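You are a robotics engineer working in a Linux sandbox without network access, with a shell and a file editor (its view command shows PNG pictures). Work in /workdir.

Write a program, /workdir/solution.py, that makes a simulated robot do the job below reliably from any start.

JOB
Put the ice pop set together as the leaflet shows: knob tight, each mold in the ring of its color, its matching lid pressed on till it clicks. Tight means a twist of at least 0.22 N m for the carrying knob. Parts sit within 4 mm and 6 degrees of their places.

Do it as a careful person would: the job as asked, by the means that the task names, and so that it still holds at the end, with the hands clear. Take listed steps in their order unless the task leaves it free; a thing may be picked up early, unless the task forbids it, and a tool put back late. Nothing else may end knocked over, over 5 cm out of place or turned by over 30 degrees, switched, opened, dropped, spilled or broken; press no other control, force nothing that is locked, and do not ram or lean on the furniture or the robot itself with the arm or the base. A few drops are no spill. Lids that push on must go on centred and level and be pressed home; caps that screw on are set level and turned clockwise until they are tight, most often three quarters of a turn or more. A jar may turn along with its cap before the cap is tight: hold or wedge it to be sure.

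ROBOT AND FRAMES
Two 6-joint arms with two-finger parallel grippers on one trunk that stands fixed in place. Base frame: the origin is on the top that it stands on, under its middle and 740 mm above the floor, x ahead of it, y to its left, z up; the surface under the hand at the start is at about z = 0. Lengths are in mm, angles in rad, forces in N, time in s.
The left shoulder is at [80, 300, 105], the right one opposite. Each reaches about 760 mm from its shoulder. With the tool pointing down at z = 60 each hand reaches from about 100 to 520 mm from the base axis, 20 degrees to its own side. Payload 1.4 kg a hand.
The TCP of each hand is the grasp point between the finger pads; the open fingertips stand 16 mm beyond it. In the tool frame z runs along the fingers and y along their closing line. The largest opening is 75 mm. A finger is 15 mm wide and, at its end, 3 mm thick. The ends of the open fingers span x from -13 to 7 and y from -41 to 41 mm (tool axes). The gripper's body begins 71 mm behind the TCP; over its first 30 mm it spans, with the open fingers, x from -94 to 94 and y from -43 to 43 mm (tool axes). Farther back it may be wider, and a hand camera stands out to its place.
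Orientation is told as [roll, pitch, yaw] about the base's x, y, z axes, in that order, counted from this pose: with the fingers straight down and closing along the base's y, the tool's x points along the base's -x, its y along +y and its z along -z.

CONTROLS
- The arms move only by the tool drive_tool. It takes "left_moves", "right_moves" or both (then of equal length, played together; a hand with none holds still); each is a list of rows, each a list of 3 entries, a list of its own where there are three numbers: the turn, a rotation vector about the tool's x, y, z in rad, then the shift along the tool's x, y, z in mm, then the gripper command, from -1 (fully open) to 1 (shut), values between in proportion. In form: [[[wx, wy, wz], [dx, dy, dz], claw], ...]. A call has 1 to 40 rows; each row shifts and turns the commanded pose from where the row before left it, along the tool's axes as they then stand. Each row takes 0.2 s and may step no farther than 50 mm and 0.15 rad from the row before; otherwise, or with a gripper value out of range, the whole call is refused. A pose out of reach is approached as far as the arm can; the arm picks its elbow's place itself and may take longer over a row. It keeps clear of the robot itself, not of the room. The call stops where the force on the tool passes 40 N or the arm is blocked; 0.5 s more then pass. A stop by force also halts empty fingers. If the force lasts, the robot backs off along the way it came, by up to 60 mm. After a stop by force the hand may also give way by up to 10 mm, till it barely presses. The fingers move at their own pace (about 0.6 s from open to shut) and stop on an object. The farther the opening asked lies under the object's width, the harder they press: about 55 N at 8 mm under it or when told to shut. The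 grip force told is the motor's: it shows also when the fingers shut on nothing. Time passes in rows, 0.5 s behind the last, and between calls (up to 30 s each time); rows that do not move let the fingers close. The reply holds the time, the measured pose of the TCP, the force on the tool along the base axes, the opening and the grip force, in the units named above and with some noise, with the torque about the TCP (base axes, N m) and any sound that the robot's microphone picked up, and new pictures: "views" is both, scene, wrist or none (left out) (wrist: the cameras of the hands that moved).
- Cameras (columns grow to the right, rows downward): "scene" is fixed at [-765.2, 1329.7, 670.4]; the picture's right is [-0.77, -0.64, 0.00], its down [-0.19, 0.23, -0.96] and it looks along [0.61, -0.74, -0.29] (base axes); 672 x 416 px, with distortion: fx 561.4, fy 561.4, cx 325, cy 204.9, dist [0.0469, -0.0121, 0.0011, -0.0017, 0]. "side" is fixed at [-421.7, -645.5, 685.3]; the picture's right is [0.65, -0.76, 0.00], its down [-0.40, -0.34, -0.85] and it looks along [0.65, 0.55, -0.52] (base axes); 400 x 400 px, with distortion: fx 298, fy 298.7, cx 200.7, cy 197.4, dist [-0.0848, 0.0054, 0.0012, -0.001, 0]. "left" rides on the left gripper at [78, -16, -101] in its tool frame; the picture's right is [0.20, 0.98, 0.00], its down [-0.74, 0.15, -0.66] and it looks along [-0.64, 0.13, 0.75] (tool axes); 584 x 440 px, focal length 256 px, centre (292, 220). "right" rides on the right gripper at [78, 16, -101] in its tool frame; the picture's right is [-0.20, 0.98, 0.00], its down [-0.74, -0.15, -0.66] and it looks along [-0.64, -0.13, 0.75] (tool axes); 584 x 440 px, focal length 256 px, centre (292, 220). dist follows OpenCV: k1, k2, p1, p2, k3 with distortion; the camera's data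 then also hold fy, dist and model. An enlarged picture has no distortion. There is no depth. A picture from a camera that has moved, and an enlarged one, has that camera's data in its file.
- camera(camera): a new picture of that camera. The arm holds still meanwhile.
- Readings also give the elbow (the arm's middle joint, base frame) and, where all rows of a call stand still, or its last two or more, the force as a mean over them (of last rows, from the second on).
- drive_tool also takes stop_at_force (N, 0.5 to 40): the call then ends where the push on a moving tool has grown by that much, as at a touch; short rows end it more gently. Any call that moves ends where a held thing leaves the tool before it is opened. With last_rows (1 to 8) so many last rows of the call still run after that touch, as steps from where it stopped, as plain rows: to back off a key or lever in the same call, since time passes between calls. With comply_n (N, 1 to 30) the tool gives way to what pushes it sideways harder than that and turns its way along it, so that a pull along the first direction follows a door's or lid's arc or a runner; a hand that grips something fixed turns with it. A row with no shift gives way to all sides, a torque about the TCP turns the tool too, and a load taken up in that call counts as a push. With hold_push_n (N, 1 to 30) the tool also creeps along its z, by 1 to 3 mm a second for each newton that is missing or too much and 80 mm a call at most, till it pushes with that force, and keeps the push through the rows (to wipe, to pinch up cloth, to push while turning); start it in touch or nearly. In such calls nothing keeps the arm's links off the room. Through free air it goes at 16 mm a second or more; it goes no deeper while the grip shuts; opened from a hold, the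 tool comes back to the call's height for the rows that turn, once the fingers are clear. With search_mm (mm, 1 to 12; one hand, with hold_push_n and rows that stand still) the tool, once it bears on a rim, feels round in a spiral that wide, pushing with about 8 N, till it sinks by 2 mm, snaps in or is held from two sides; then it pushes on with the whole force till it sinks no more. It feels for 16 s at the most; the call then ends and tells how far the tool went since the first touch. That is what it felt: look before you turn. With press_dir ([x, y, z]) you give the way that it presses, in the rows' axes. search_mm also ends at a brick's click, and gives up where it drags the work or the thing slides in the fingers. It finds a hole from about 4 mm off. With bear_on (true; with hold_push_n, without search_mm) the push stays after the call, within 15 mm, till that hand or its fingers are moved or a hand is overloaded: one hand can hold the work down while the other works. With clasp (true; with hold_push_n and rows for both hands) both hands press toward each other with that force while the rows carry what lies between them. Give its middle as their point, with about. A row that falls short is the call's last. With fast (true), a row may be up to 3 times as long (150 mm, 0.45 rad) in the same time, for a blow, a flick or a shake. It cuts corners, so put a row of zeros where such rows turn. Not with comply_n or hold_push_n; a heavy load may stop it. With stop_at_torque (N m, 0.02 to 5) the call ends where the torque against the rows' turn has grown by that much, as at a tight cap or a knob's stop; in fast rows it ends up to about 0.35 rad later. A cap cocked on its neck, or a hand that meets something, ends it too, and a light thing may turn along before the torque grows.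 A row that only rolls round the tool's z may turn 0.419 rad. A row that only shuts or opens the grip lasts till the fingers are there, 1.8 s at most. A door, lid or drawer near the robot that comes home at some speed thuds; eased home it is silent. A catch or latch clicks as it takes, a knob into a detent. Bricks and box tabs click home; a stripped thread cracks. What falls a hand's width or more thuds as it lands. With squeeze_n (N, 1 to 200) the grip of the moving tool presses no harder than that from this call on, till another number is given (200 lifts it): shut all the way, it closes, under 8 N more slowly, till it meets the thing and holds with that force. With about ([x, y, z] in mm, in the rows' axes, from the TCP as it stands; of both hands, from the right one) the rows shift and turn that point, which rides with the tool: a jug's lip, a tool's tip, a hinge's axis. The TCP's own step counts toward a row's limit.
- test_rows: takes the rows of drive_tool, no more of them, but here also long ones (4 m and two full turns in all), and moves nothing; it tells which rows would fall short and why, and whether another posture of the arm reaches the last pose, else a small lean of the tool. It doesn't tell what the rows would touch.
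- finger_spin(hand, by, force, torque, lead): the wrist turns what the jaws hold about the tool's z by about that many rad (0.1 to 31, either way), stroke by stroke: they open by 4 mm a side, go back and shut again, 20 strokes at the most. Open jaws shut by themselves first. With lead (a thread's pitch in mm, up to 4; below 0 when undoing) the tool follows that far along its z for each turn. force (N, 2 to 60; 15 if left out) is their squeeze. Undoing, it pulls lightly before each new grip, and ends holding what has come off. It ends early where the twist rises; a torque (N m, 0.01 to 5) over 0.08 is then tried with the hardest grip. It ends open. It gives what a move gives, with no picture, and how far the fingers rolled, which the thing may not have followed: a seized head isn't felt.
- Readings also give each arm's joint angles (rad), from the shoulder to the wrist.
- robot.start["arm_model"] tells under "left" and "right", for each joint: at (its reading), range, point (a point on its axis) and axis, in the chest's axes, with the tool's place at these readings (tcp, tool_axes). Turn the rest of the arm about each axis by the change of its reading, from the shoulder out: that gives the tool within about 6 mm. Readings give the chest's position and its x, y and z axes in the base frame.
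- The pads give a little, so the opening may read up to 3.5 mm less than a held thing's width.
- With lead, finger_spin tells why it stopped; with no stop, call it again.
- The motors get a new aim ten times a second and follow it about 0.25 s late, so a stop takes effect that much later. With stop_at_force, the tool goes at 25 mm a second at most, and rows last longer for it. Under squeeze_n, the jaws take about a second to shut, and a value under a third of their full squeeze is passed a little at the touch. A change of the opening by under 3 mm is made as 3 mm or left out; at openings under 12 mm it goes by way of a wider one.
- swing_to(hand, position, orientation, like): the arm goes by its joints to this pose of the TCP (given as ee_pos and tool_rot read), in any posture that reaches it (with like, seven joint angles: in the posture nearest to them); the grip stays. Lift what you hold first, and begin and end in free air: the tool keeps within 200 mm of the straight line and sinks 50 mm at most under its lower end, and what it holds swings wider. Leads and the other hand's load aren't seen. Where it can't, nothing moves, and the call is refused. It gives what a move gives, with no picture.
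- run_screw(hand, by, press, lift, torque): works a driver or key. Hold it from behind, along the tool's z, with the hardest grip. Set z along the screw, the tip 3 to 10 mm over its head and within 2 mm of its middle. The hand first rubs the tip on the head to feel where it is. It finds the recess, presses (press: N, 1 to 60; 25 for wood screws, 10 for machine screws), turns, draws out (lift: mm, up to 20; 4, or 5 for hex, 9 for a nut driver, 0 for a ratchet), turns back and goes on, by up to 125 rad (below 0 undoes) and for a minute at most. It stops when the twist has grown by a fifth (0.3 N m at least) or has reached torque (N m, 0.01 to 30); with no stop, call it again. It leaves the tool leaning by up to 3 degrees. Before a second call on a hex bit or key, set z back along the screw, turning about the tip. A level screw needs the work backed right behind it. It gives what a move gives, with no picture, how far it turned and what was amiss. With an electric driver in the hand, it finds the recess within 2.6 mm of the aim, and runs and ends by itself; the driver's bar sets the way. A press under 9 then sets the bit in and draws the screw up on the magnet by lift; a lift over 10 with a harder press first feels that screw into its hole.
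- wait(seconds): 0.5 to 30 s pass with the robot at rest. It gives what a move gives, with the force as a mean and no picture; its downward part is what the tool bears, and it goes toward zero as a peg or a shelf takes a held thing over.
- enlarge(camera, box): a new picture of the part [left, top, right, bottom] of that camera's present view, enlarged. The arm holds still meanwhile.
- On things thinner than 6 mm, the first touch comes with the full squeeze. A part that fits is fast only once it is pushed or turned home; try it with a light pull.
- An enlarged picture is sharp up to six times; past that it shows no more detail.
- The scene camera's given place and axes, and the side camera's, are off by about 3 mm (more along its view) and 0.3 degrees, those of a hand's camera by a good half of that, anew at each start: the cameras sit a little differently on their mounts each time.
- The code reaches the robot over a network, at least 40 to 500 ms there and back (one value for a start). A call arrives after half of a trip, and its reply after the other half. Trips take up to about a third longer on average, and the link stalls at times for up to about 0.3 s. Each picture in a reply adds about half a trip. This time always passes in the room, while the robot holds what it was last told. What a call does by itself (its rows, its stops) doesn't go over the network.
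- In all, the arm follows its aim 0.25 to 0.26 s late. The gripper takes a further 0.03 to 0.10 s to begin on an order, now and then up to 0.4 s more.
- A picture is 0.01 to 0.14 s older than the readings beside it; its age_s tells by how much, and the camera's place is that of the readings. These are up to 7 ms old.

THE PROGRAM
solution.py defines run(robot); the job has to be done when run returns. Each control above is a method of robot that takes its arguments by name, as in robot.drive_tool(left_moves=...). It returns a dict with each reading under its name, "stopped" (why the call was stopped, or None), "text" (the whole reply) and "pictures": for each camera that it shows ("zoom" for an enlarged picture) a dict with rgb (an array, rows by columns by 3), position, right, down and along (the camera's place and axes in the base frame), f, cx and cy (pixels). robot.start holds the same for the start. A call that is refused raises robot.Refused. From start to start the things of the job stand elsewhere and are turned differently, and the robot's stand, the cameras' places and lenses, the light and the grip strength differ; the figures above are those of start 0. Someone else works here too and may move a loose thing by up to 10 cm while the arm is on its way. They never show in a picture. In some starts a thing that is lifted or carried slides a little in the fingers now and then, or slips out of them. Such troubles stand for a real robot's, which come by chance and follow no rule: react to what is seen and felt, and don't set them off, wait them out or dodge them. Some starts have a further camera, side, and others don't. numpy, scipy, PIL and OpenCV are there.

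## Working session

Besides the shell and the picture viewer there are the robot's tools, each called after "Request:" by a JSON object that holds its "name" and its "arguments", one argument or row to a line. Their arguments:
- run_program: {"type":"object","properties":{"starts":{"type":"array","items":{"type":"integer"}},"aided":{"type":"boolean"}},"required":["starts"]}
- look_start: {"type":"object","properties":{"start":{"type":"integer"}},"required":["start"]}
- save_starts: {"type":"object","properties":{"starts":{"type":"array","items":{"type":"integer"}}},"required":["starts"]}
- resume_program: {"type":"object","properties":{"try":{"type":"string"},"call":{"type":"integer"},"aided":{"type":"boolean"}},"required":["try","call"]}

Start 0 reads:
clock: 0.0
left_ee_pos: [395.9, 295.5, 113.0]
left_tool_rot: [-0.007, 0.021, 0.002]
left_wrist_force: [0.4, -0.2, 0.0]
left_wrist_torque: [-0.03, 0.01, 0.01]
left_opening: 75.0
left_finger_force: 0.0
left_joint angles: [0.009, 0.442, 0.0, 1.337, 1.386, 1.564, 0.01]
left_elbow: [193.2, 299.0, 344.1]
right_ee_pos: [398.2, -295.7, 118.9]
right_tool_rot: [0.007, 0.028, -0.003]
right_wrist_force: [0.7, -1.0, -0.6]
right_wrist_torque: [0.03, 0.01, -0.01]
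right_opening: 75.0
right_finger_force: 0.0
right_joint angles: [0.007, 0.459, 0.0, 1.288, 1.422, 1.564, 0.01]
right_elbow: [197.0, -299.0, 342.1]
chest position: [-0.1, -0.0, 105.1]
chest axes: [[1.0, 0.0, 0.0], [0.0, 1.0, 0.0], [0.0, 0.0, 1.0]]
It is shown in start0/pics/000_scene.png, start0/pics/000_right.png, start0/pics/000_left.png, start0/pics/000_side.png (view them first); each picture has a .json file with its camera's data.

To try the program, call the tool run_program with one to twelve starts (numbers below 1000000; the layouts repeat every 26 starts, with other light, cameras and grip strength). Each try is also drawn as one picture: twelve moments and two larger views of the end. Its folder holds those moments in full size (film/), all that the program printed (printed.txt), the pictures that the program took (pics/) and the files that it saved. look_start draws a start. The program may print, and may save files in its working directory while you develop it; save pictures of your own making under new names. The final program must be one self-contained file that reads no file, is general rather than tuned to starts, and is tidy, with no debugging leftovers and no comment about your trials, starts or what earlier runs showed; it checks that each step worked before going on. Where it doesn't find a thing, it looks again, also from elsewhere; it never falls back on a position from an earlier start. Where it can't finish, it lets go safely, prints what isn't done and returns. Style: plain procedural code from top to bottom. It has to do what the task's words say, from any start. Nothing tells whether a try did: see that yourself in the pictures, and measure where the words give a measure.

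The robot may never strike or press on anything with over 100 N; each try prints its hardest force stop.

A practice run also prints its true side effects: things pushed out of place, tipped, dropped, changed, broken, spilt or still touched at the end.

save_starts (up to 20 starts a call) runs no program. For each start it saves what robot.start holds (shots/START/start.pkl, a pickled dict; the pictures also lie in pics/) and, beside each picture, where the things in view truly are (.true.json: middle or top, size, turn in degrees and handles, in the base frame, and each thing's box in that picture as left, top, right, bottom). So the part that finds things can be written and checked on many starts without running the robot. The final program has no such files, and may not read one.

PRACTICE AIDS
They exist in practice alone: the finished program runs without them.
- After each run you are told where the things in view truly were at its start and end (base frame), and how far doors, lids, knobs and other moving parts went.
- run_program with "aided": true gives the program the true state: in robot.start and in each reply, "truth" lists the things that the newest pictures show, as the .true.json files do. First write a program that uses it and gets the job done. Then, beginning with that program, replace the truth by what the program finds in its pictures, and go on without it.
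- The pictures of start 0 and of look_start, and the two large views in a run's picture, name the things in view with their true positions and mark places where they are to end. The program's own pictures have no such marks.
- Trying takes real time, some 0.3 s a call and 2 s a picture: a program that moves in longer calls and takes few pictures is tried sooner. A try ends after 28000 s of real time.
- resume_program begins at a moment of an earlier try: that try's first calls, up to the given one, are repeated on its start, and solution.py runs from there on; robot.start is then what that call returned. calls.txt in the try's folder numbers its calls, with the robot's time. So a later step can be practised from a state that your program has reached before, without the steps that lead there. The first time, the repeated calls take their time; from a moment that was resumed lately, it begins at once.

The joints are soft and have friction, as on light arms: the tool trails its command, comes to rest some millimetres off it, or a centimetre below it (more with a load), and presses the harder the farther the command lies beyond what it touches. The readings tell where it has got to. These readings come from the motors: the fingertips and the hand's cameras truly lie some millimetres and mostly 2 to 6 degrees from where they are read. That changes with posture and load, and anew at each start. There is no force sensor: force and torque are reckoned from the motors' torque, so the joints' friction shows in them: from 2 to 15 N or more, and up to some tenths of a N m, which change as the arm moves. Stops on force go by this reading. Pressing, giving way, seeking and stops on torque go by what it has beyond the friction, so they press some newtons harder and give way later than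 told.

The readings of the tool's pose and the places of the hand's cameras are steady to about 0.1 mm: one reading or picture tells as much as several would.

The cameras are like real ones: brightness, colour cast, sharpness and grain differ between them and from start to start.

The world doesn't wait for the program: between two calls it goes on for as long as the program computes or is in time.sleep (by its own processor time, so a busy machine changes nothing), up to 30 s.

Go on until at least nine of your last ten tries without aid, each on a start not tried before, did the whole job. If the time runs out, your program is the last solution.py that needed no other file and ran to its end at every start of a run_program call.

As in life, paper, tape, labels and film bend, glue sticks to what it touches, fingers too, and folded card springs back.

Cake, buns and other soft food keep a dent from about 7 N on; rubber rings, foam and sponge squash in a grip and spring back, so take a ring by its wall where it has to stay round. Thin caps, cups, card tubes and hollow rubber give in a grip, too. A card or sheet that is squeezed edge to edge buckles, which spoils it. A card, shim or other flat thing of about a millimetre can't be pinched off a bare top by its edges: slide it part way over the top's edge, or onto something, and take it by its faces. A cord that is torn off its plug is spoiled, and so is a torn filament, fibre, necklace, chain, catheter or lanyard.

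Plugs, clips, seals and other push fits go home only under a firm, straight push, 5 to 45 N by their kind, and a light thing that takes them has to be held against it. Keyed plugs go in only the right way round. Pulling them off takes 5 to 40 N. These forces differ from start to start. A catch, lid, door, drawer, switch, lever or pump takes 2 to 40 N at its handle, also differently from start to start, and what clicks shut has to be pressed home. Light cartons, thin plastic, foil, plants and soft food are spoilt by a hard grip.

```bash
cd /workdir; ls -laR . | head -50; nproc; free -g; python3 -c "import cv2, scipy, numpy; print(cv2.__version__, scipy.__version__, numpy.__version__)"; python3 --version
```

```text
.:
total 16
drwxr-xr-x  4 agent agent 4096 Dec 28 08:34 .
drwxr-xr-x 22 root  root  4096 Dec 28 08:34 ..
drwxr-xr-x  2 agent agent 4096 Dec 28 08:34 pics
drwxr-xr-x  3 agent agent 4096 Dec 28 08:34 start0

./pics:
total 8
drwxr-xr-x 2 agent agent 4096 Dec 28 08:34 .
drwxr-xr-x 4 agent agent 4096 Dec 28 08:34 ..

./start0:
total 12
drwxr-xr-x 3 agent agent 4096 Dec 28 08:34 .
drwxr-xr-x 4 agent agent 4096 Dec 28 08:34 ..
drwxr-xr-x 2 agent agent 4096 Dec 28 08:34 pics

./start0/pics:
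total 1296
drwxr-xr-x 2 agent agent   4096 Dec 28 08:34 .
drwxr-xr-x 3 agent agent   4096 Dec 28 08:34 ..
-rw-r--r-- 1 agent agent    196 Jan  1  1970 000_left.json
-rw-r--r-- 1 agent agent 355979 Jan  1  1970 000_left.png
-rw-r--r-- 1 agent agent    195 Jan  1  1970 000_right.json
-rw-r--r-- 1 agent agent 316065 Jan  1  1970 000_right.png
-rw-r--r-- 1 agent agent    275 Jan  1  1970 000_scene.json
-rw-r--r-- 1 agent agent 388186 Jan  1  1970 000_scene.png
-rw-r--r-- 1 agent agent    274 Jan  1  1970 000_side.json
-rw-r--r-- 1 agent agent 236884 Jan  1  1970 000_side.png
2
               total        used        free      shared  buff/cache   available
Mem:               3           0           3           0           0           3
Swap:              0           0           0
4.12.0 1.16.1 2.3.5
Python 3.13.15
```

View /workdir/start0/pics/000_scene.png

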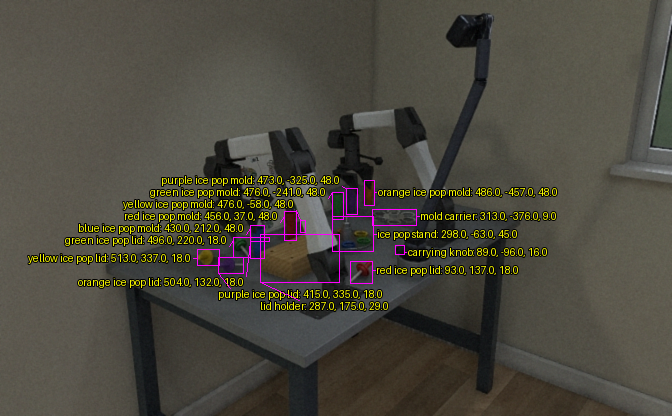

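View /workdir/start0/pics/000_right.png

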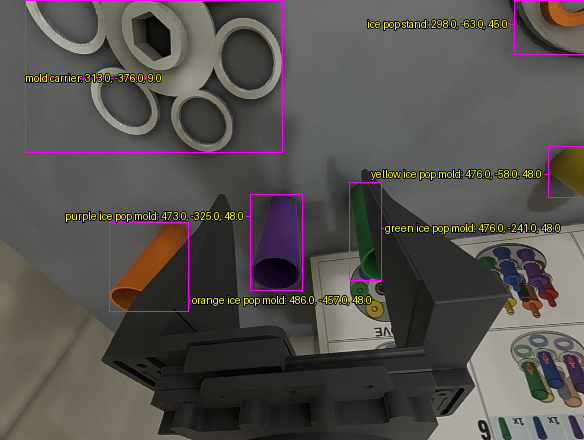

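View /workdir/start0/pics/000_left.png

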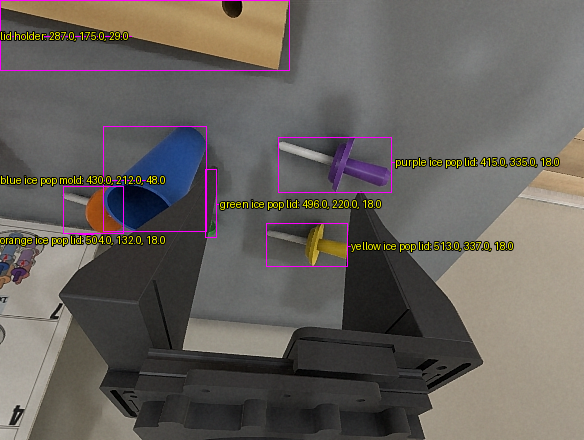

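View /workdir/start0/pics/000_side.png

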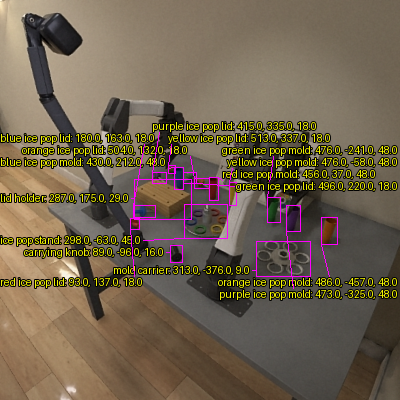

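Request:
{"name": "save_starts", "arguments": {
  "starts": [0,1,2,3,4,5,6,7,8,9,10,11,12]
}}

```text
shots/0: start.pkl, pics/000_scene.true.json, pics/000_right.true.json, pics/000_left.true.json, pics/000_side.true.json
shots/1: start.pkl, pics/000_scene.true.json, pics/000_right.true.json, pics/000_left.true.json, pics/000_side.true.json
shots/2: start.pkl, pics/000_scene.true.json, pics/000_right.true.json, pics/000_left.true.json, pics/000_side.true.json
shots/3: start.pkl, pics/000_scene.true.json, pics/000_right.true.json, pics/000_left.true.json, pics/000_side.true.json
shots/4: start.pkl, pics/000_scene.true.json, pics/000_right.true.json, pics/000_left.true.json, pics/000_side.true.json
shots/5: start.pkl, pics/000_scene.true.json, pics/000_right.true.json, pics/000_left.true.json, pics/000_side.true.json
shots/6: start.pkl, pics/000_scene.true.json, pics/000_right.true.json, pics/000_left.true.json, pics/000_side.true.json
shots/7: start.pkl, pics/000_scene.true.json, pics/000_right.true.json, pics/000_left.true.json, pics/000_side.true.json
shots/8: start.pkl, pics/000_scene.true.json, pics/000_right.true.json, pics/000_left.true.json, pics/000_side.true.json
shots/9: start.pkl, pics/000_scene.true.json, pics/000_right.true.json, pics/000_left.true.json, pics/000_side.true.json
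shots/10: start.pkl, pics/000_scene.true.json, pics/000_right.true.json, pics/000_left.true.json, pics/000_side.true.json
shots/11: start.pkl, pics/000_scene.true.json, pics/000_right.true.json, pics/000_left.true.json, pics/000_side.true.json
shots/12: start.pkl, pics/000_scene.true.json, pics/000_right.true.json, pics/000_left.true.json, pics/000_side.true.json
```

```bash
cd /workdir; cat start0/pics/*.json; ls -R shots | head -40
```

```text
{"position": [319.5, 280.5, 215.7], "right": [-0.2033, 0.9791, -0.0031], "down": [0.7526, 0.1583, 0.6392], "along": [0.6264, 0.1276, -0.7691], "f": 255.9, "cx": 292.0, "cy": 220.0, "age_s": 0.031}{"position": [323.3, -280.2, 222.1], "right": [0.2078, 0.9782, 0.0009], "down": [0.756, -0.1612, 0.6344], "along": [0.6207, -0.1312, -0.773], "f": 255.9, "cx": 292.0, "cy": 220.0, "age_s": 0.042}{"position": [-765.2, 1329.7, 670.4], "right": [-0.7692, -0.639, 0.0], "down": [-0.1881, 0.2264, -0.9557], "along": [0.6107, -0.7351, -0.2943], "f": 561.4, "cx": 325.0, "cy": 204.9, "fy": 561.4, "dist": [0.0469, -0.0121, 0.0011, -0.0017, 0], "model": "radial", "age_s": 0.06}{"position": [-421.7, -645.5, 685.3], "right": [0.6465, -0.763, 0.0], "down": [-0.3959, -0.3355, -0.8548], "along": [0.6522, 0.5526, -0.5189], "f": 298.0, "cx": 200.7, "cy": 197.4, "fy": 298.7, "dist": [-0.0848, 0.0054, 0.0012, -0.001, 0], "model": "radial", "age_s": 0.089}shots:
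0
1
10
11
12
2
3
4
5
6
7
8
9

shots/0:
pics
start.pkl

shots/0/pics:
000_left.json
000_left.png
000_left.true.json
000_right.json
000_right.png
000_right.true.json
000_scene.json
000_scene.png
000_scene.true.json
000_side.json
000_side.png
000_side.true.json

shots/1:
pics
start.pkl

shots/1/pics:
000_left.json
000_left.png
```

Request:
{"name": "save_starts", "arguments": {
  "starts": [13,14,15,16,17,18,19,20,21,22,23,24,25]
}}

```text
shots/13: start.pkl, pics/000_scene.true.json, pics/000_right.true.json, pics/000_left.true.json, pics/000_side.true.json
shots/14: start.pkl, pics/000_scene.true.json, pics/000_right.true.json, pics/000_left.true.json, pics/000_side.true.json
shots/15: start.pkl, pics/000_scene.true.json, pics/000_right.true.json, pics/000_left.true.json, pics/000_side.true.json
shots/16: start.pkl, pics/000_scene.true.json, pics/000_right.true.json, pics/000_left.true.json, pics/000_side.true.json
shots/17: start.pkl, pics/000_scene.true.json, pics/000_right.true.json, pics/000_left.true.json, pics/000_side.true.json
shots/18: start.pkl, pics/000_scene.true.json, pics/000_right.true.json, pics/000_left.true.json, pics/000_side.true.json
shots/19: start.pkl, pics/000_scene.true.json, pics/000_right.true.json, pics/000_left.true.json, pics/000_side.true.json
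shots/20: start.pkl, pics/000_scene.true.json, pics/000_right.true.json, pics/000_left.true.json, pics/000_side.true.json
shots/21: start.pkl, pics/000_scene.true.json, pics/000_right.true.json, pics/000_left.true.json, pics/000_side.true.json
shots/22: start.pkl, pics/000_scene.true.json, pics/000_right.true.json, pics/000_left.true.json, pics/000_side.true.json
shots/23: start.pkl, pics/000_scene.true.json, pics/000_right.true.json, pics/000_left.true.json, pics/000_side.true.json
shots/24: start.pkl, pics/000_scene.true.json, pics/000_right.true.json, pics/000_left.true.json, pics/000_side.true.json
shots/25: start.pkl, pics/000_scene.true.json, pics/000_right.true.json, pics/000_left.true.json, pics/000_side.true.json
```

```bash
cd /workdir; cat shots/0/pics/000_side.true.json; echo; python3 -c "
import pickle
d=pickle.load(open('shots/0/start.pkl','rb'))
for k,v in d.items():
    if k=='pictures':
        for c,p in v.items(): print(c,{a:(b if a!='rgb' else b.shape) for a,b in p.items()})
    else: print(k,repr(v))
"
```

```text
{"time_s": 0.0, "things": [{"name": "ice pop stand", "centre": [298.0, -63.0, 45.0], "size": [180.0, 180.0, 89.0], "yaw": -165.0, "tilt": 0, "foot_top_z": [0.0, 89.0], "box": [184, 204, 227, 238]}, {"name": "mold carrier", "centre": [313.0, -376.0, 9.0], "size": [175.0, 156.0, 18.0], "yaw": -176.0, "tilt": 0, "foot_top_z": [0.0, 18.0], "box": [256, 241, 310, 276]}, {"name": "red ice pop mold", "centre": [456.0, 37.0, 48.0], "size": [40.0, 38.0, 95.0], "yaw": -81.0, "tilt": 0, "foot_top_z": [0.0, 95.0], "box": [209, 177, 218, 200]}, {"name": "orange ice pop mold", "centre": [486.0, -457.0, 48.0], "size": [40.0, 38.0, 95.0], "yaw": 40.0, "tilt": 0, "foot_top_z": [0.0, 95.0], "box": [321, 217, 337, 244]}, {"name": "yellow ice pop mold", "centre":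 [476.0, -58.0, 48.0], "size": [40.0, 38.0, 95.0], "yaw": 71.0, "tilt": 0, "foot_top_z": [0.0, 95.0], "box": [229, 182, 236, 205]}, {"name": "green ice pop mold", "centre": [476.0, -241.0, 48.0], "size": [40.0, 38.0, 95.0], "yaw": 121.0, "tilt": 0, "foot_top_z": [0.0, 95.0], "box": [267, 197, 280, 222]}, {"name": "blue ice pop mold", "centre": [430.0, 212.0, 48.0], "size": [40.0, 38.0, 95.0], "yaw": 3.0, "tilt": 0, "foot_top_z": [0.0, 95.0], "box": [174, 167, 183, 189]}, {"name": "purple ice pop mold", "centre": [473.0, -325.0, 48.0], "size": [40.0, 38.0, 95.0], "yaw": 98.0, "tilt": 0, "foot_top_z": [0.0, 95.0], "box": [286, 205, 300, 231]}, {"name": "carrying knob", "centre": [89.0, -96.0, 16.0], "size": [36.0, 36.0, 60.0], "yaw": 57.0, "tilt": 94, "foot_top_z": [-4.0, 36.0], "box": [170, 245, 182, 262]}, {"name": "red ice pop lid", "centre": [93.0, 137.0, 18.0], "size": [47.0, 47.0, 96.0], "yaw": 112.0, "tilt": 71, "foot_top_z": [-23.0, 59.0], "box": [130, 218, 139, 229]}, {"name": "orange ice pop lid", "centre": [504.0, 132.0, 18.0], "size": [47.0, 47.0, 96.0], "yaw": -108.0, "tilt": 71, "foot_top_z": [-23.0, 59.0], "box": [194, 178, 209, 188]}, {"name": "yellow ice pop lid", "centre": [513.0, 337.0, 18.0], "size": [47.0, 47.0, 96.0], "yaw": -52.0, "tilt": 71, "foot_top_z": [-23.0, 59.0], "box": [168, 165, 175, 173]}, {"name": "green ice pop lid", "centre": [496.0, 220.0, 18.0], "size": [47.0, 47.0, 96.0], "yaw": 140.0, "tilt": 71, "foot_top_z": [-23.0, 59.0], "box": [183, 172, 196, 183]}, {"name": "blue ice pop lid", "centre": [180.0, 163.0, 18.0], "size": [47.0, 47.0, 96.0], "yaw": -42.0, "tilt": 71, "foot_top_z": [-23.0, 59.0], "box": [133, 205, 155, 217]}, {"name": "purple ice pop lid", "centre": [415.0, 335.0, 18.0], "size": [47.0, 47.0, 96.0], "yaw": -114.0, "tilt":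 71, "foot_top_z": [-23.0, 59.0], "box": [152, 172, 166, 183]}, {"name": "lid holder", "centre": [287.0, 175.0, 29.0], "size": [210.0, 124.0, 58.0], "yaw": -90.0, "tilt": 0, "foot_top_z": [0.0, 58.0], "box": [134, 179, 191, 219]}]}
stopped None
text 'clock: 0.0\nleft_ee_pos: [395.9, 295.5, 113.0]\nleft_tool_rot: [-0.007, 0.021, 0.002]\nleft_wrist_force: [0.4, -0.2, 0.0]\nleft_wrist_torque: [-0.03, 0.01, 0.01]\nleft_opening: 75.0\nleft_finger_force: 0.0\nleft_joint angles: [0.009, 0.442, 0.0, 1.337, 1.386, 1.564, 0.01]\nleft_elbow: [193.2, 299.0, 344.1]\nright_ee_pos: [398.2, -295.7, 118.9]\nright_tool_rot: [0.007, 0.028, -0.003]\nright_wrist_force: [0.7, -1.0, -0.6]\nright_wrist_torque: [0.03, 0.01, -0.01]\nright_opening: 75.0\nright_finger_force: 0.0\nright_joint angles: [0.007, 0.459, 0.0, 1.288, 1.422, 1.564, 0.01]\nright_elbow: [197.0, -299.0, 342.1]\nchest position: [-0.1, -0.0, 105.1]\nchest axes: [[1.0, 0.0, 0.0], [0.0, 1.0, 0.0], [0.0, 0.0, 1.0]]'
clock 0.0
left_ee_pos [395.9, 295.5, 113.0]
left_tool_rot [-0.007, 0.021, 0.002]
left_wrist_force [0.4, -0.2, 0.0]
left_wrist_torque [-0.03, 0.01, 0.01]
left_opening 75.0
left_finger_force 0.0
left_joint angles [0.009, 0.442, 0.0, 1.337, 1.386, 1.564, 0.01]
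left_elbow [193.2, 299.0, 344.1]
right_ee_pos [398.2, -295.7, 118.9]
right_tool_rot [0.007, 0.028, -0.003]
right_wrist_force [0.7, -1.0, -0.6]
right_wrist_torque [0.03, 0.01, -0.01]
right_opening 75.0
right_finger_force 0.0
right_joint angles [0.007, 0.459, 0.0, 1.288, 1.422, 1.564, 0.01]
right_elbow [197.0, -299.0, 342.1]
chest position [-0.1, -0.0, 105.1]
chest axes [[1.0, 0.0, 0.0], [0.0, 1.0, 0.0], [0.0, 0.0, 1.0]]
scene {'position': array([-765.2, 1329.7,  670.4]), 'right': array([-0.7692, -0.639 ,  0.    ]), 'down': array([-0.1881,  0.2264, -0.9557]), 'along': array([ 0.6107, -0.7351, -0.2943]), 'f': 561.4, 'cx': 325.0, 'cy': 204.9, 'fy': 561.4, 'dist': array([ 0.0469, -0.0121,  0.0011, -0.0017,  0.    ]), 'model': 'radial', 'age_s': 0.06, 'rgb': (416, 672, 3)}
right {'position': array([ 323.3, -280.2,  222.1]), 'right': array([2.078e-01, 9.782e-01, 9.000e-04]), 'down': array([ 0.756 , -0.1612,  0.6344]), 'along': array([ 0.6207, -0.1312, -0.773 ]), 'f': 255.9, 'cx': 292.0, 'cy': 220.0, 'age_s': 0.042, 'rgb': (440, 584, 3)}
left {'position': array([319.5, 280.5, 215.7]), 'right': array([-0.2033,  0.9791, -0.0031]), 'down': array([0.7526, 0.1583, 0.6392]), 'along': array([ 0.6264,  0.1276, -0.7691]), 'f': 255.9, 'cx': 292.0, 'cy': 220.0, 'age_s': 0.031, 'rgb': (440, 584, 3)}
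side {'position': array([-421.7, -645.5,  685.3]), 'right': array([ 0.6465, -0.763 ,  0.    ]), 'down': array([-0.3959, -0.3355, -0.8548]), 'along': array([ 0.6522,  0.5526, -0.5189]), 'f': 298.0, 'cx': 200.7, 'cy': 197.4, 'fy': 298.7, 'dist': array([-0.0848,  0.0054,  0.0012, -0.001 ,  0.    ]), 'model': 'radial', 'age_s': 0.089, 'rgb': (400, 400, 3)}
arm_model {'left': {'at': [0.00873, 0.44122, 0.0, 1.3364, 1.38492, 1.56364, 0.01012], 'range': [[-2.58309, 3.01942], [-1.53589, 2.05949], [0.0, 0.0], [0.03491, 3.05433], [-1.53589, 1.53589], [0.03491, 3.10669], [-2.05949, 2.05949]], 'point': [[60.0, 300.0, -40.9], [80.0, 299.8, 0.0], [80.0, 299.8, 0.0], [192.7, 298.8, 238.7], [444.8, 296.6, 247.1], [482.8, 296.3, 172.3], [442.5, 296.4, 137.8]], 'axis': [[0.0, 0.0, -1.0], [0.0087, 1.0, 0.0], [0.0, 0.0, 0.0], [0.0087, 1.0, 0.0], [0.0087, 1.0, 0.0], [0.9997, -0.0087, -0.0211], [0.0211, 0.007, 0.9998]], 'slides': [False, False, False, False, False, False, False], 'tcp': [395.8, 295.4, 7.8], 'tool_axes': [[-0.9998, -0.0015, 0.0212], [-0.0016, 1.0, -0.0069], [-0.0211, -0.007, -0.9998]]}, 'right': {'at': [0.00768, 0.45937, 0.0, 1.28735, 1.42244, 1.56294, 0.01117], 'range': [[-2.58309, 3.01942], [-1.53589, 2.05949], [0.0, 0.0], [0.03491, 3.05433], [-1.53589, 1.53589], [0.03491, 3.10669], [-2.05949, 2.05949]], 'point': [[60.0, -300.0, -40.9], [80.0, -299.8, 0.0], [80.0, -299.8, 0.0], [197.0, -298.9, 236.7], [448.8, -297.0, 252.9], [486.2, -296.7, 177.8], [445.7, -296.8, 143.6]], 'axis': [[0.0, 0.0, 1.0], [-0.0077, 1.0, 0.0], [0.0, 0.0, 0.0], [-0.0077, 1.0, 0.0], [-0.0077, 1.0, 0.0], [-0.9996, -0.0077, 0.0276], [-0.0277, 0.0076, -0.9996]], 'slides': [False, False, False, False, False, False, False], 'tcp': [398.1, -295.6, 13.9], 'tool_axes': [[-0.9996, 0.0035, 0.0277], [0.0037, 1.0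, 0.0075], [-0.0277, 0.0076, -0.9996]]}}
```

```bash
cd /workdir; cat > showtruth.py <<'E'
import json,glob,sys
def truth(s):
    T={}
    for f in glob.glob(f'shots/{s}/pics/*.true.json'):
        for t in json.load(open(f))['things']:
            T[t['name']]=t
    return T
if __name__=='__main__':
  for s in range(26):
    T=truth(s)
    print('--',s,len(T))
    for n,t in sorted(T.items()):
        print('  ',n,t['centre'],t['size'],t['yaw'],t['tilt'],{k:v for k,v in t.items() if k not in('name','centre','size','yaw','tilt','box','foot_top_z')})
E
python3 showtruth.py | head -150
```

```text
-- 0 16
   blue ice pop lid [180.0, 163.0, 18.0] [47.0, 47.0, 96.0] -42.0 71 {}
   blue ice pop mold [430.0, 212.0, 48.0] [40.0, 38.0, 95.0] 3.0 0 {}
   carrying knob [89.0, -96.0, 16.0] [36.0, 36.0, 60.0] 57.0 94 {}
   green ice pop lid [496.0, 220.0, 18.0] [47.0, 47.0, 96.0] 140.0 71 {}
   green ice pop mold [476.0, -241.0, 48.0] [40.0, 38.0, 95.0] 121.0 0 {}
   ice pop stand [298.0, -63.0, 45.0] [180.0, 180.0, 89.0] -165.0 0 {}
   lid holder [287.0, 175.0, 29.0] [210.0, 124.0, 58.0] -90.0 0 {}
   mold carrier [313.0, -376.0, 9.0] [175.0, 156.0, 18.0] -176.0 0 {}
   orange ice pop lid [504.0, 132.0, 18.0] [47.0, 47.0, 96.0] -108.0 71 {}
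   orange ice pop mold [486.0, -457.0, 48.0] [40.0, 38.0, 95.0] 40.0 0 {}
   purple ice pop lid [415.0, 335.0, 18.0] [47.0, 47.0, 96.0] -114.0 71 {}
   purple ice pop mold [473.0, -325.0, 48.0] [40.0, 38.0, 95.0] 98.0 0 {}
   red ice pop lid [93.0, 137.0, 18.0] [47.0, 47.0, 96.0] 112.0 71 {}
   red ice pop mold [456.0, 37.0, 48.0] [40.0, 38.0, 95.0] -81.0 0 {}
   yellow ice pop lid [513.0, 337.0, 18.0] [47.0, 47.0, 96.0] -52.0 71 {}
   yellow ice pop mold [476.0, -58.0, 48.0] [40.0, 38.0, 95.0] 71.0 0 {}
-- 1 16
   blue ice pop lid [170.0, 439.0, 18.0] [47.0, 47.0, 96.0] 55.0 71 {}
   blue ice pop mold [279.0, 436.0, 48.0] [40.0, 38.0, 95.0] -165.0 0 {}
   carrying knob [350.0, -431.0, 16.0] [36.0, 36.0, 60.0] -28.0 94 {}
   green ice pop lid [174.0, -11.0, 18.0] [47.0, 47.0, 96.0] -103.0 71 {}
   green ice pop mold [498.0, -368.0, 48.0] [40.0, 38.0, 95.0] 10.0 0 {}
   ice pop stand [353.0, 33.0, 45.0] [180.0, 180.0, 89.0] -91.0 0 {}
   lid holder [287.0, 275.0, 29.0] [210.0, 124.0, 58.0] -90.0 0 {}
   mold carrier [343.0, -194.0, 9.0] [175.0, 156.0, 18.0] 119.0 0 {}
   orange ice pop lid [553.0, 306.0, 18.0] [47.0, 47.0, 96.0] 27.0 71 {}
   orange ice pop mold [235.0, -356.0, 48.0] [40.0, 38.0, 95.0] 0.0 0 {}
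   purple ice pop lid [461.0, 457.0, 18.0] [47.0, 47.0, 96.0] -29.0 71 {}
   purple ice pop mold [134.0, -136.0, 48.0] [40.0, 38.0, 95.0] 16.0 0 {}
   red ice pop lid [391.0, 324.0, 18.0] [47.0, 47.0, 96.0] 109.0 71 {}
   red ice pop mold [454.0, 171.0, 48.0] [40.0, 38.0, 95.0] -36.0 0 {}
   yellow ice pop lid [138.0, 109.0, 18.0] [47.0, 47.0, 96.0] -162.0 71 {}
   yellow ice pop mold [162.0, 205.0, 48.0] [40.0, 38.0, 95.0] -76.0 0 {}
-- 2 16
   blue ice pop lid [192.0, -64.0, 18.0] [47.0, 47.0, 96.0] -40.0 71 {}
   blue ice pop mold [445.0, 170.0, 48.0] [40.0, 38.0, 95.0] -44.0 0 {}
   carrying knob [212.0, -648.0, 16.0] [36.0, 36.0, 60.0] -127.0 94 {}
   green ice pop lid [423.0, 5.0, 18.0] [47.0, 47.0, 96.0] 173.0 71 {}
   green ice pop mold [385.0, -413.0, 48.0] [40.0, 38.0, 95.0] 48.0 0 {}
   ice pop leaflet [638.0, -195.0, 133.0] [420.0, 193.0, 265.0] -90.0 0 {}
   ice pop stand [357.0, -160.0, 45.0] [180.0, 180.0, 89.0] -87.0 0 {}
   mold carrier [245.0, -362.0, 9.0] [175.0, 156.0, 18.0] 174.0 0 {}
   orange ice pop lid [447.0, 94.0, 18.0] [47.0, 47.0, 96.0] 173.0 71 {}
   orange ice pop mold [409.0, -317.0, 48.0] [40.0, 38.0, 95.0] -108.0 0 {}
   purple ice pop lid [167.0, -188.0, 18.0] [47.0, 47.0, 96.0] -134.0 71 {}
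   purple ice pop mold [535.0, -642.0, 48.0] [40.0, 38.0, 95.0] 163.0 0 {}
   red ice pop lid [110.0, 144.0, 18.0] [47.0, 47.0, 96.0] -131.0 71 {}
   red ice pop mold [269.0, 241.0, 48.0] [40.0, 38.0, 95.0] -7.0 0 {}
   yellow ice pop lid [360.0, 275.0, 18.0] [47.0, 47.0, 96.0] 169.0 71 {}
   yellow ice pop mold [528.0, 188.0, 48.0] [40.0, 38.0, 95.0] -175.0 0 {}
-- 3 16
   blue ice pop lid [327.0, 213.0, 18.0] [47.0, 47.0, 96.0] 138.0 71 {}
   blue ice pop mold [128.0, 190.0, 48.0] [40.0, 38.0, 95.0] 149.0 0 {}
   carrying knob [337.0, -564.0, 16.0] [36.0, 36.0, 60.0] 99.0 94 {}
   green ice pop lid [443.0, -12.0, 18.0] [47.0, 47.0, 96.0] 63.0 71 {}
   green ice pop mold [320.0, -434.0, 48.0] [40.0, 38.0, 95.0] -140.0 0 {}
   ice pop stand [297.0, -220.0, 45.0] [180.0, 180.0, 89.0] -90.0 0 {}
   lid holder [249.0, 6.0, 29.0] [210.0, 124.0, 58.0] -87.0 0 {}
   mold carrier [136.0, -563.0, 9.0] [175.0, 156.0, 18.0] 112.0 0 {}
   orange ice pop lid [437.0, 126.0, 18.0] [47.0, 47.0, 96.0] 98.0 71 {}
   orange ice pop mold [456.0, -528.0, 48.0] [40.0, 38.0, 95.0] -75.0 0 {}
   purple ice pop lid [176.0, 75.0, 55.0] [47.0, 47.0, 96.0] 120.0 4 {}
   purple ice pop mold [375.0, -662.0, 48.0] [40.0, 38.0, 95.0] -146.0 0 {}
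   red ice pop lid [109.0, -178.0, 18.0] [47.0, 47.0, 96.0] -125.0 71 {}
   red ice pop mold [371.0, 23.0, 48.0] [40.0, 38.0, 95.0] -99.0 0 {}
   yellow ice pop lid [151.0, -391.0, 18.0] [47.0, 47.0, 96.0] -176.0 71 {}
   yellow ice pop mold [526.0, 161.0, 48.0] [40.0, 38.0, 95.0] 95.0 0 {}
-- 4 16
   blue ice pop lid [324.0, 268.0, 18.0] [47.0, 47.0, 96.0] -135.0 71 {}
   blue ice pop mold [472.0, 311.0, 48.0] [40.0, 38.0, 95.0] -109.0 0 {}
   carrying knob [471.0, -419.0, 16.0] [36.0, 36.0, 60.0] -5.0 94 {}
   green ice pop lid [111.0, 13.0, 18.0] [47.0, 47.0, 96.0] -177.0 71 {}
   green ice pop mold [465.0, -634.0, 48.0] [40.0, 38.0, 95.0] 55.0 0 {}
   ice pop stand [340.0, -170.0, 45.0] [180.0, 180.0, 89.0] -89.0 0 {}
   lid holder [287.0, 75.0, 29.0] [210.0, 124.0, 58.0] -90.0 0 {}
   mold carrier [326.0, -404.0, 9.0] [175.0, 156.0, 18.0] -79.0 0 {}
   orange ice pop lid [422.0, 48.0, 18.0] [47.0, 47.0, 96.0] -120.0 71 {}
   orange ice pop mold [155.0, -123.0, 48.0] [40.0, 38.0, 95.0] -176.0 0 {}
   purple ice pop lid [557.0, 141.0, 18.0] [47.0, 47.0, 96.0] 52.0 71 {}
   purple ice pop mold [483.0, -536.0, 48.0] [40.0, 38.0, 95.0] -112.0 0 {}
   red ice pop lid [377.0, 140.0, 18.0] [47.0, 47.0, 96.0] 115.0 71 {}
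   red ice pop mold [476.0, -32.0, 48.0] [40.0, 38.0, 95.0] 15.0 0 {}
   yellow ice pop lid [243.0, -37.0, 55.0] [47.0, 47.0, 96.0] -91.0 5 {}
   yellow ice pop mold [113.0, 156.0, 48.0] [40.0, 38.0, 95.0] -1.0 0 {}
-- 5 16
   blue ice pop lid [524.0, 259.0, 18.0] [47.0, 47.0, 96.0] -10.0 71 {}
   blue ice pop mold [401.0, -36.0, 48.0] [40.0, 38.0, 95.0] -45.0 0 {}
   carrying knob [148.0, -511.0, 16.0] [36.0, 36.0, 60.0] -20.0 94 {}
   green ice pop lid [182.0, -15.0, 18.0] [47.0, 47.0, 96.0] 150.0 71 {}
   green ice pop mold [565.0, -516.0, 48.0] [40.0, 38.0, 95.0] -115.0 0 {}
   ice pop stand [375.0, -176.0, 45.0] [180.0, 180.0, 89.0] -88.0 0 {}
   lid holder [287.0, 75.0, 29.0] [210.0, 124.0, 58.0] -90.0 0 {}
   mold carrier [325.0, -396.0, 9.0] [175.0, 156.0, 18.0] -68.0 0 {}
   orange ice pop lid [152.0, -131.0, 18.0] [47.0, 47.0, 96.0] -100.0 71 {}
   orange ice pop mold [374.0, -659.0, 48.0] [40.0, 38.0, 95.0] 108.0 0 {}
   purple ice pop lid [443.0, 113.0, 18.0] [47.0, 47.0, 96.0] 67.0 71 {}
   purple ice pop mold [549.0, -401.0, 48.0] [40.0, 38.0, 95.0] 119.0 0 {}
   red ice pop lid [105.0, 78.0, 18.0] [47.0, 47.0, 96.0] -150.0 71 {}
   red ice pop mold [181.0, -227.0, 48.0] [40.0, 38.0, 95.0] -135.0 0 {}
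   yellow ice pop lid [554.0, 164.0, 18.0] [47.0, 47.0, 96.0] 163.0 71 {}
   yellow ice pop mold [488.0, -39.0, 48.0] [40.0, 38.0, 95.0] 74.0 0 {}
-- 6 16
   blue ice pop lid [435.0, 191.0, 18.0] [47.0, 47.0, 96.0] 92.0 71 {}
   blue ice pop mold [450.0, 282.0, 48.0] [40.0, 38.0, 95.0] 60.0 0 {}
   carrying knob [188.0, -272.0, 16.0] [36.0, 36.0, 60.0] 98.0 94 {}
   green ice pop lid [433.0, 94.0, 18.0] [47.0, 47.0, 96.0] 158.0 71 {}
   green ice pop mold [527.0, -439.0, 48.0] [40.0, 38.0, 95.0] 21.0 0 {}
   ice pop leaflet [637.0, -163.0, 133.0] [420.0, 193.0, 265.0] -91.0 0 {}
   ice pop stand [347.0, -170.0, 45.0] [180.0, 180.0, 89.0] -90.0 0 {}
   lid holder [287.0, 75.0, 29.0] [210.0, 124.0, 58.0] -90.0 0 {}
   mold carrier [195.0, -468.0, 9.0] [175.0, 156.0, 18.0] 98.0 0 {}
   orange ice pop lid [188.0, -175.0, 18.0] [47.0, 47.0, 96.0] -138.0 71 {}
   orange ice pop mold [407.0, -643.0, 48.0] [40.0, 38.0, 95.0] -87.0 0 {}
   purple ice pop lid [272.0, 280.0, 18.0] [47.0, 47.0, 96.0] 143.0 71 {}
   purple ice pop mold [326.0, -611.0, 48.0] [40.0, 38.0, 95.0] 1.0 0 {}
   red ice pop lid [121.0, 141.0, 18.0] [47.0, 47.0, 96.0] -154.0 71 {}
   red ice pop mold [522.0, 141.0, 48.0] [40.0, 38.0, 95.0] -71.0 0 {}
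   yellow ice pop lid [490.0, -139.0, 18.0] [47.0, 47.0, 96.0] -71.0 71 {}
-- 7 16
   blue ice pop lid [355.0, 37.0, 56.0] [47.0, 47.0, 96.0] -20.0 3 {}
   blue ice pop mold [536.0, 246.0, 48.0] [40.0, 38.0, 95.0] -161.0 0 {}
   carrying knob [112.0, -585.0, 16.0] [36.0, 36.0, 60.0] 125.0 94 {}
   green ice pop lid [142.0, -85.0, 18.0] [47.0, 47.0, 96.0] -107.0 71 {}
   green ice pop mold [465.0, -111.0, 48.0] [40.0, 38.0, 95.0] -11.0 0 {}
   ice pop stand [314.0, -201.0, 45.0] [180.0, 180.0, 89.0] -170.0 0 {}
   lid holder [287.0, 75.0, 29.0] [210.0, 124.0, 58.0] -90.0 0 {}
   mold carrier [207.0, -443.0, 9.0] [175.0, 156.0, 18.0] 176.0 0 {}
   orange ice pop lid [386.0, 290.0, 18.0] [47.0, 47.0, 96.0] 110.0 71 {}
   orange ice pop mold [483.0, -471.0, 48.0] [40.0, 38.0, 95.0] -106.0 0 {}
   purple ice pop lid [490.0, 90.0, 18.0] [47.0, 47.0, 96.0] -26.0 71 {}
   purple ice pop mold [347.0, -674.0, 48.0] [40.0, 38.0, 95.0] -77.0 0 {}
   red ice pop lid [57.0, -145.0, 18.0] [47.0, 47.0, 96.0] -129.0 71 {}
   red ice pop mold [434.0, -7.0, 48.0] [40.0, 38.0, 95.0] 43.0 0 {}
   yellow ice pop lid [315.0, -57.0, 18.0] [47.0, 47.0, 96.0] -156.0 71 {}
   yellow ice pop mold [105.0, 117.0, 48.0] [40.0, 38.0, 95.0] 126.0 0 {}
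-- 8 16
   blue ice pop lid [460.0, 132.0, 18.0] [47.0, 47.0, 96.0] 82.0 71 {}
   blue ice pop mold [561.0, 309.0, 48.0] [40.0, 38.0, 95.0] -11.0 0 {}
   carrying knob [445.0, -195.0, 16.0] [36.0, 36.0, 60.0] -6.0 94 {}
   green ice pop lid [124.0, -78.0, 18.0] [47.0, 47.0, 96.0] 112.0 71 {}
   green ice pop mold [444.0, -535.0, 48.0] [40.0, 38.0, 95.0] -55.0 0 {}
   ice pop stand [347.0, -70.0, 45.0] [180.0, 180.0, 89.0] -90.0 0 {}
   lid holder [287.0, 175.0, 29.0] [210.0, 124.0, 58.0] -90.0 0 {}
   mold carrier [260.0, -295.0, 9.0] [175.0, 156.0, 18.0] -28.0 0 {}
   orange ice pop lid [548.0, 198.0, 18.0] [47.0, 47.0, 96.0] -69.0 71 {}
   orange ice pop mold [275.0, -460.0, 48.0] [40.0, 38.0, 95.0] -110.0 0 {}
   purple ice pop lid [403.0, 74.0, 18.0] [47.0, 47.0, 96.0] 98.0 71 {}
   purple ice pop mold [364.0, -509.0, 48.0] [40.0, 38.0, 95.0] 159.0 0 {}
   red ice pop lid [422.0, 251.0, 18.0] [47.0, 47.0, 96.0] 163.0 71 {}Traceback (most recent call last):
  File "/workdir/showtruth.py", line 13, in <module>
    print('  ',n,t['centre'],t['size'],t['yaw'],t['tilt'],{k:v for k,v in t.items() if k not in('name','centre','size','yaw','tilt','box','foot_top_z')})
    ~~~~~^^^^^^^^^^^^^^^^^^^^^^^^^^^^^^^^^^^^^^^^^^^^^^^^^^^^^^^^^^^^^^^^^^^^^^^^^^^^^^^^^^^^^^^^^^^^^^^^^^^^^^^^^^^^^^^^^^^^^^^^^^^^^^^^^^^^^^^^^^^^^^^^
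BrokenPipeError: [Errno 32] Broken pipe
```

```bash
cd /workdir; mkdir -p v; python3 -c "
from PIL import Image
import numpy as np
for k in range(2):
  ims=[Image.open(f'shots/{s}/pics/000_side.png').crop((100,120,400,330)).resize((600,420),Image.LANCZOS) for s in range(k*9,k*9+9)]
  W=Image.new('RGB',(1800,1260))
  for i,m in enumerate(ims): W.paste(m,((i%3)*600,(i//3)*420))
  W.save(f'v/side{k}.png')
"
```

```text
(no output)
```

View /workdir/v/side0.png

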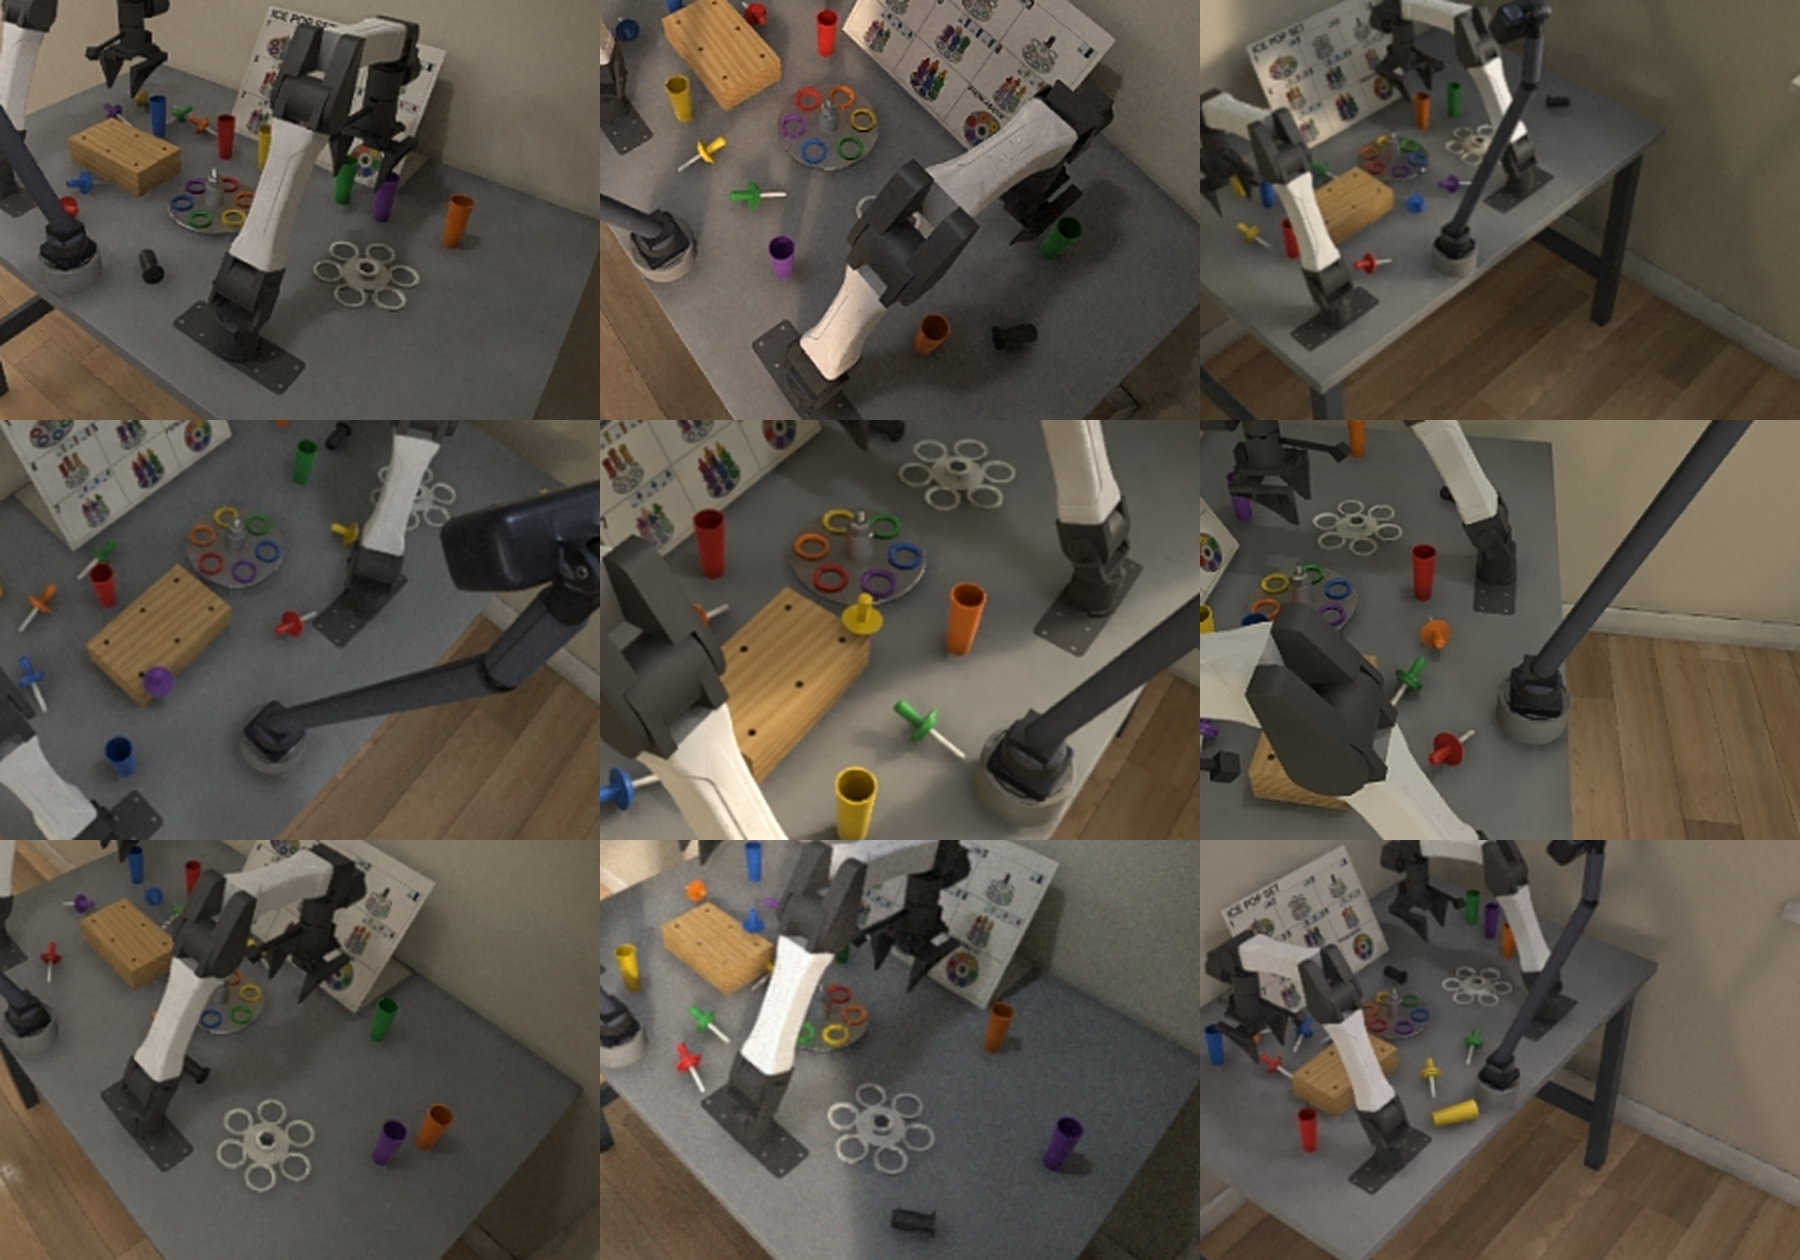

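Request:
{"name": "look_start", "arguments": {
  "start": 2
}}

```text
clock: 0.0
left_ee_pos: [396.1, 294.9, 109.2]
left_tool_rot: [-0.007, 0.019, 0.002]
left_wrist_force: [0.7, 0.1, -0.5]
left_wrist_torque: [-0.03, 0.02, 0.02]
left_opening: 75.0
left_finger_force: 0.1
left_joint angles: [0.009, 0.442, 0.0, 1.351, 1.37, 1.562, 0.01]
left_elbow: [193.0, 299.0, 344.0]
right_ee_pos: [398.3, -297.4, 125.4]
right_tool_rot: [-0.004, 0.005, -0.005]
right_wrist_force: [0.4, 0.7, 0.2]
right_wrist_torque: [0.03, -0.02, -0.04]
right_opening: 75.0
right_finger_force: 0.0
right_joint angles: [0.009, 0.44, 0.0, 1.286, 1.422, 1.574, 0.014]
right_elbow: [192.0, -299.0, 343.9]
chest position: [-0.1, 0.1, 105.1]
chest axes: [[1.0, 0.0, 0.0], [0.0, 1.0, 0.0], [0.0, 0.0, 1.0]]
pictures: runs/003_start2/pics/000_scene.png, runs/003_start2/pics/000_right.png, runs/003_start2/pics/000_left.png, runs/003_start2/pics/000_side.png
```

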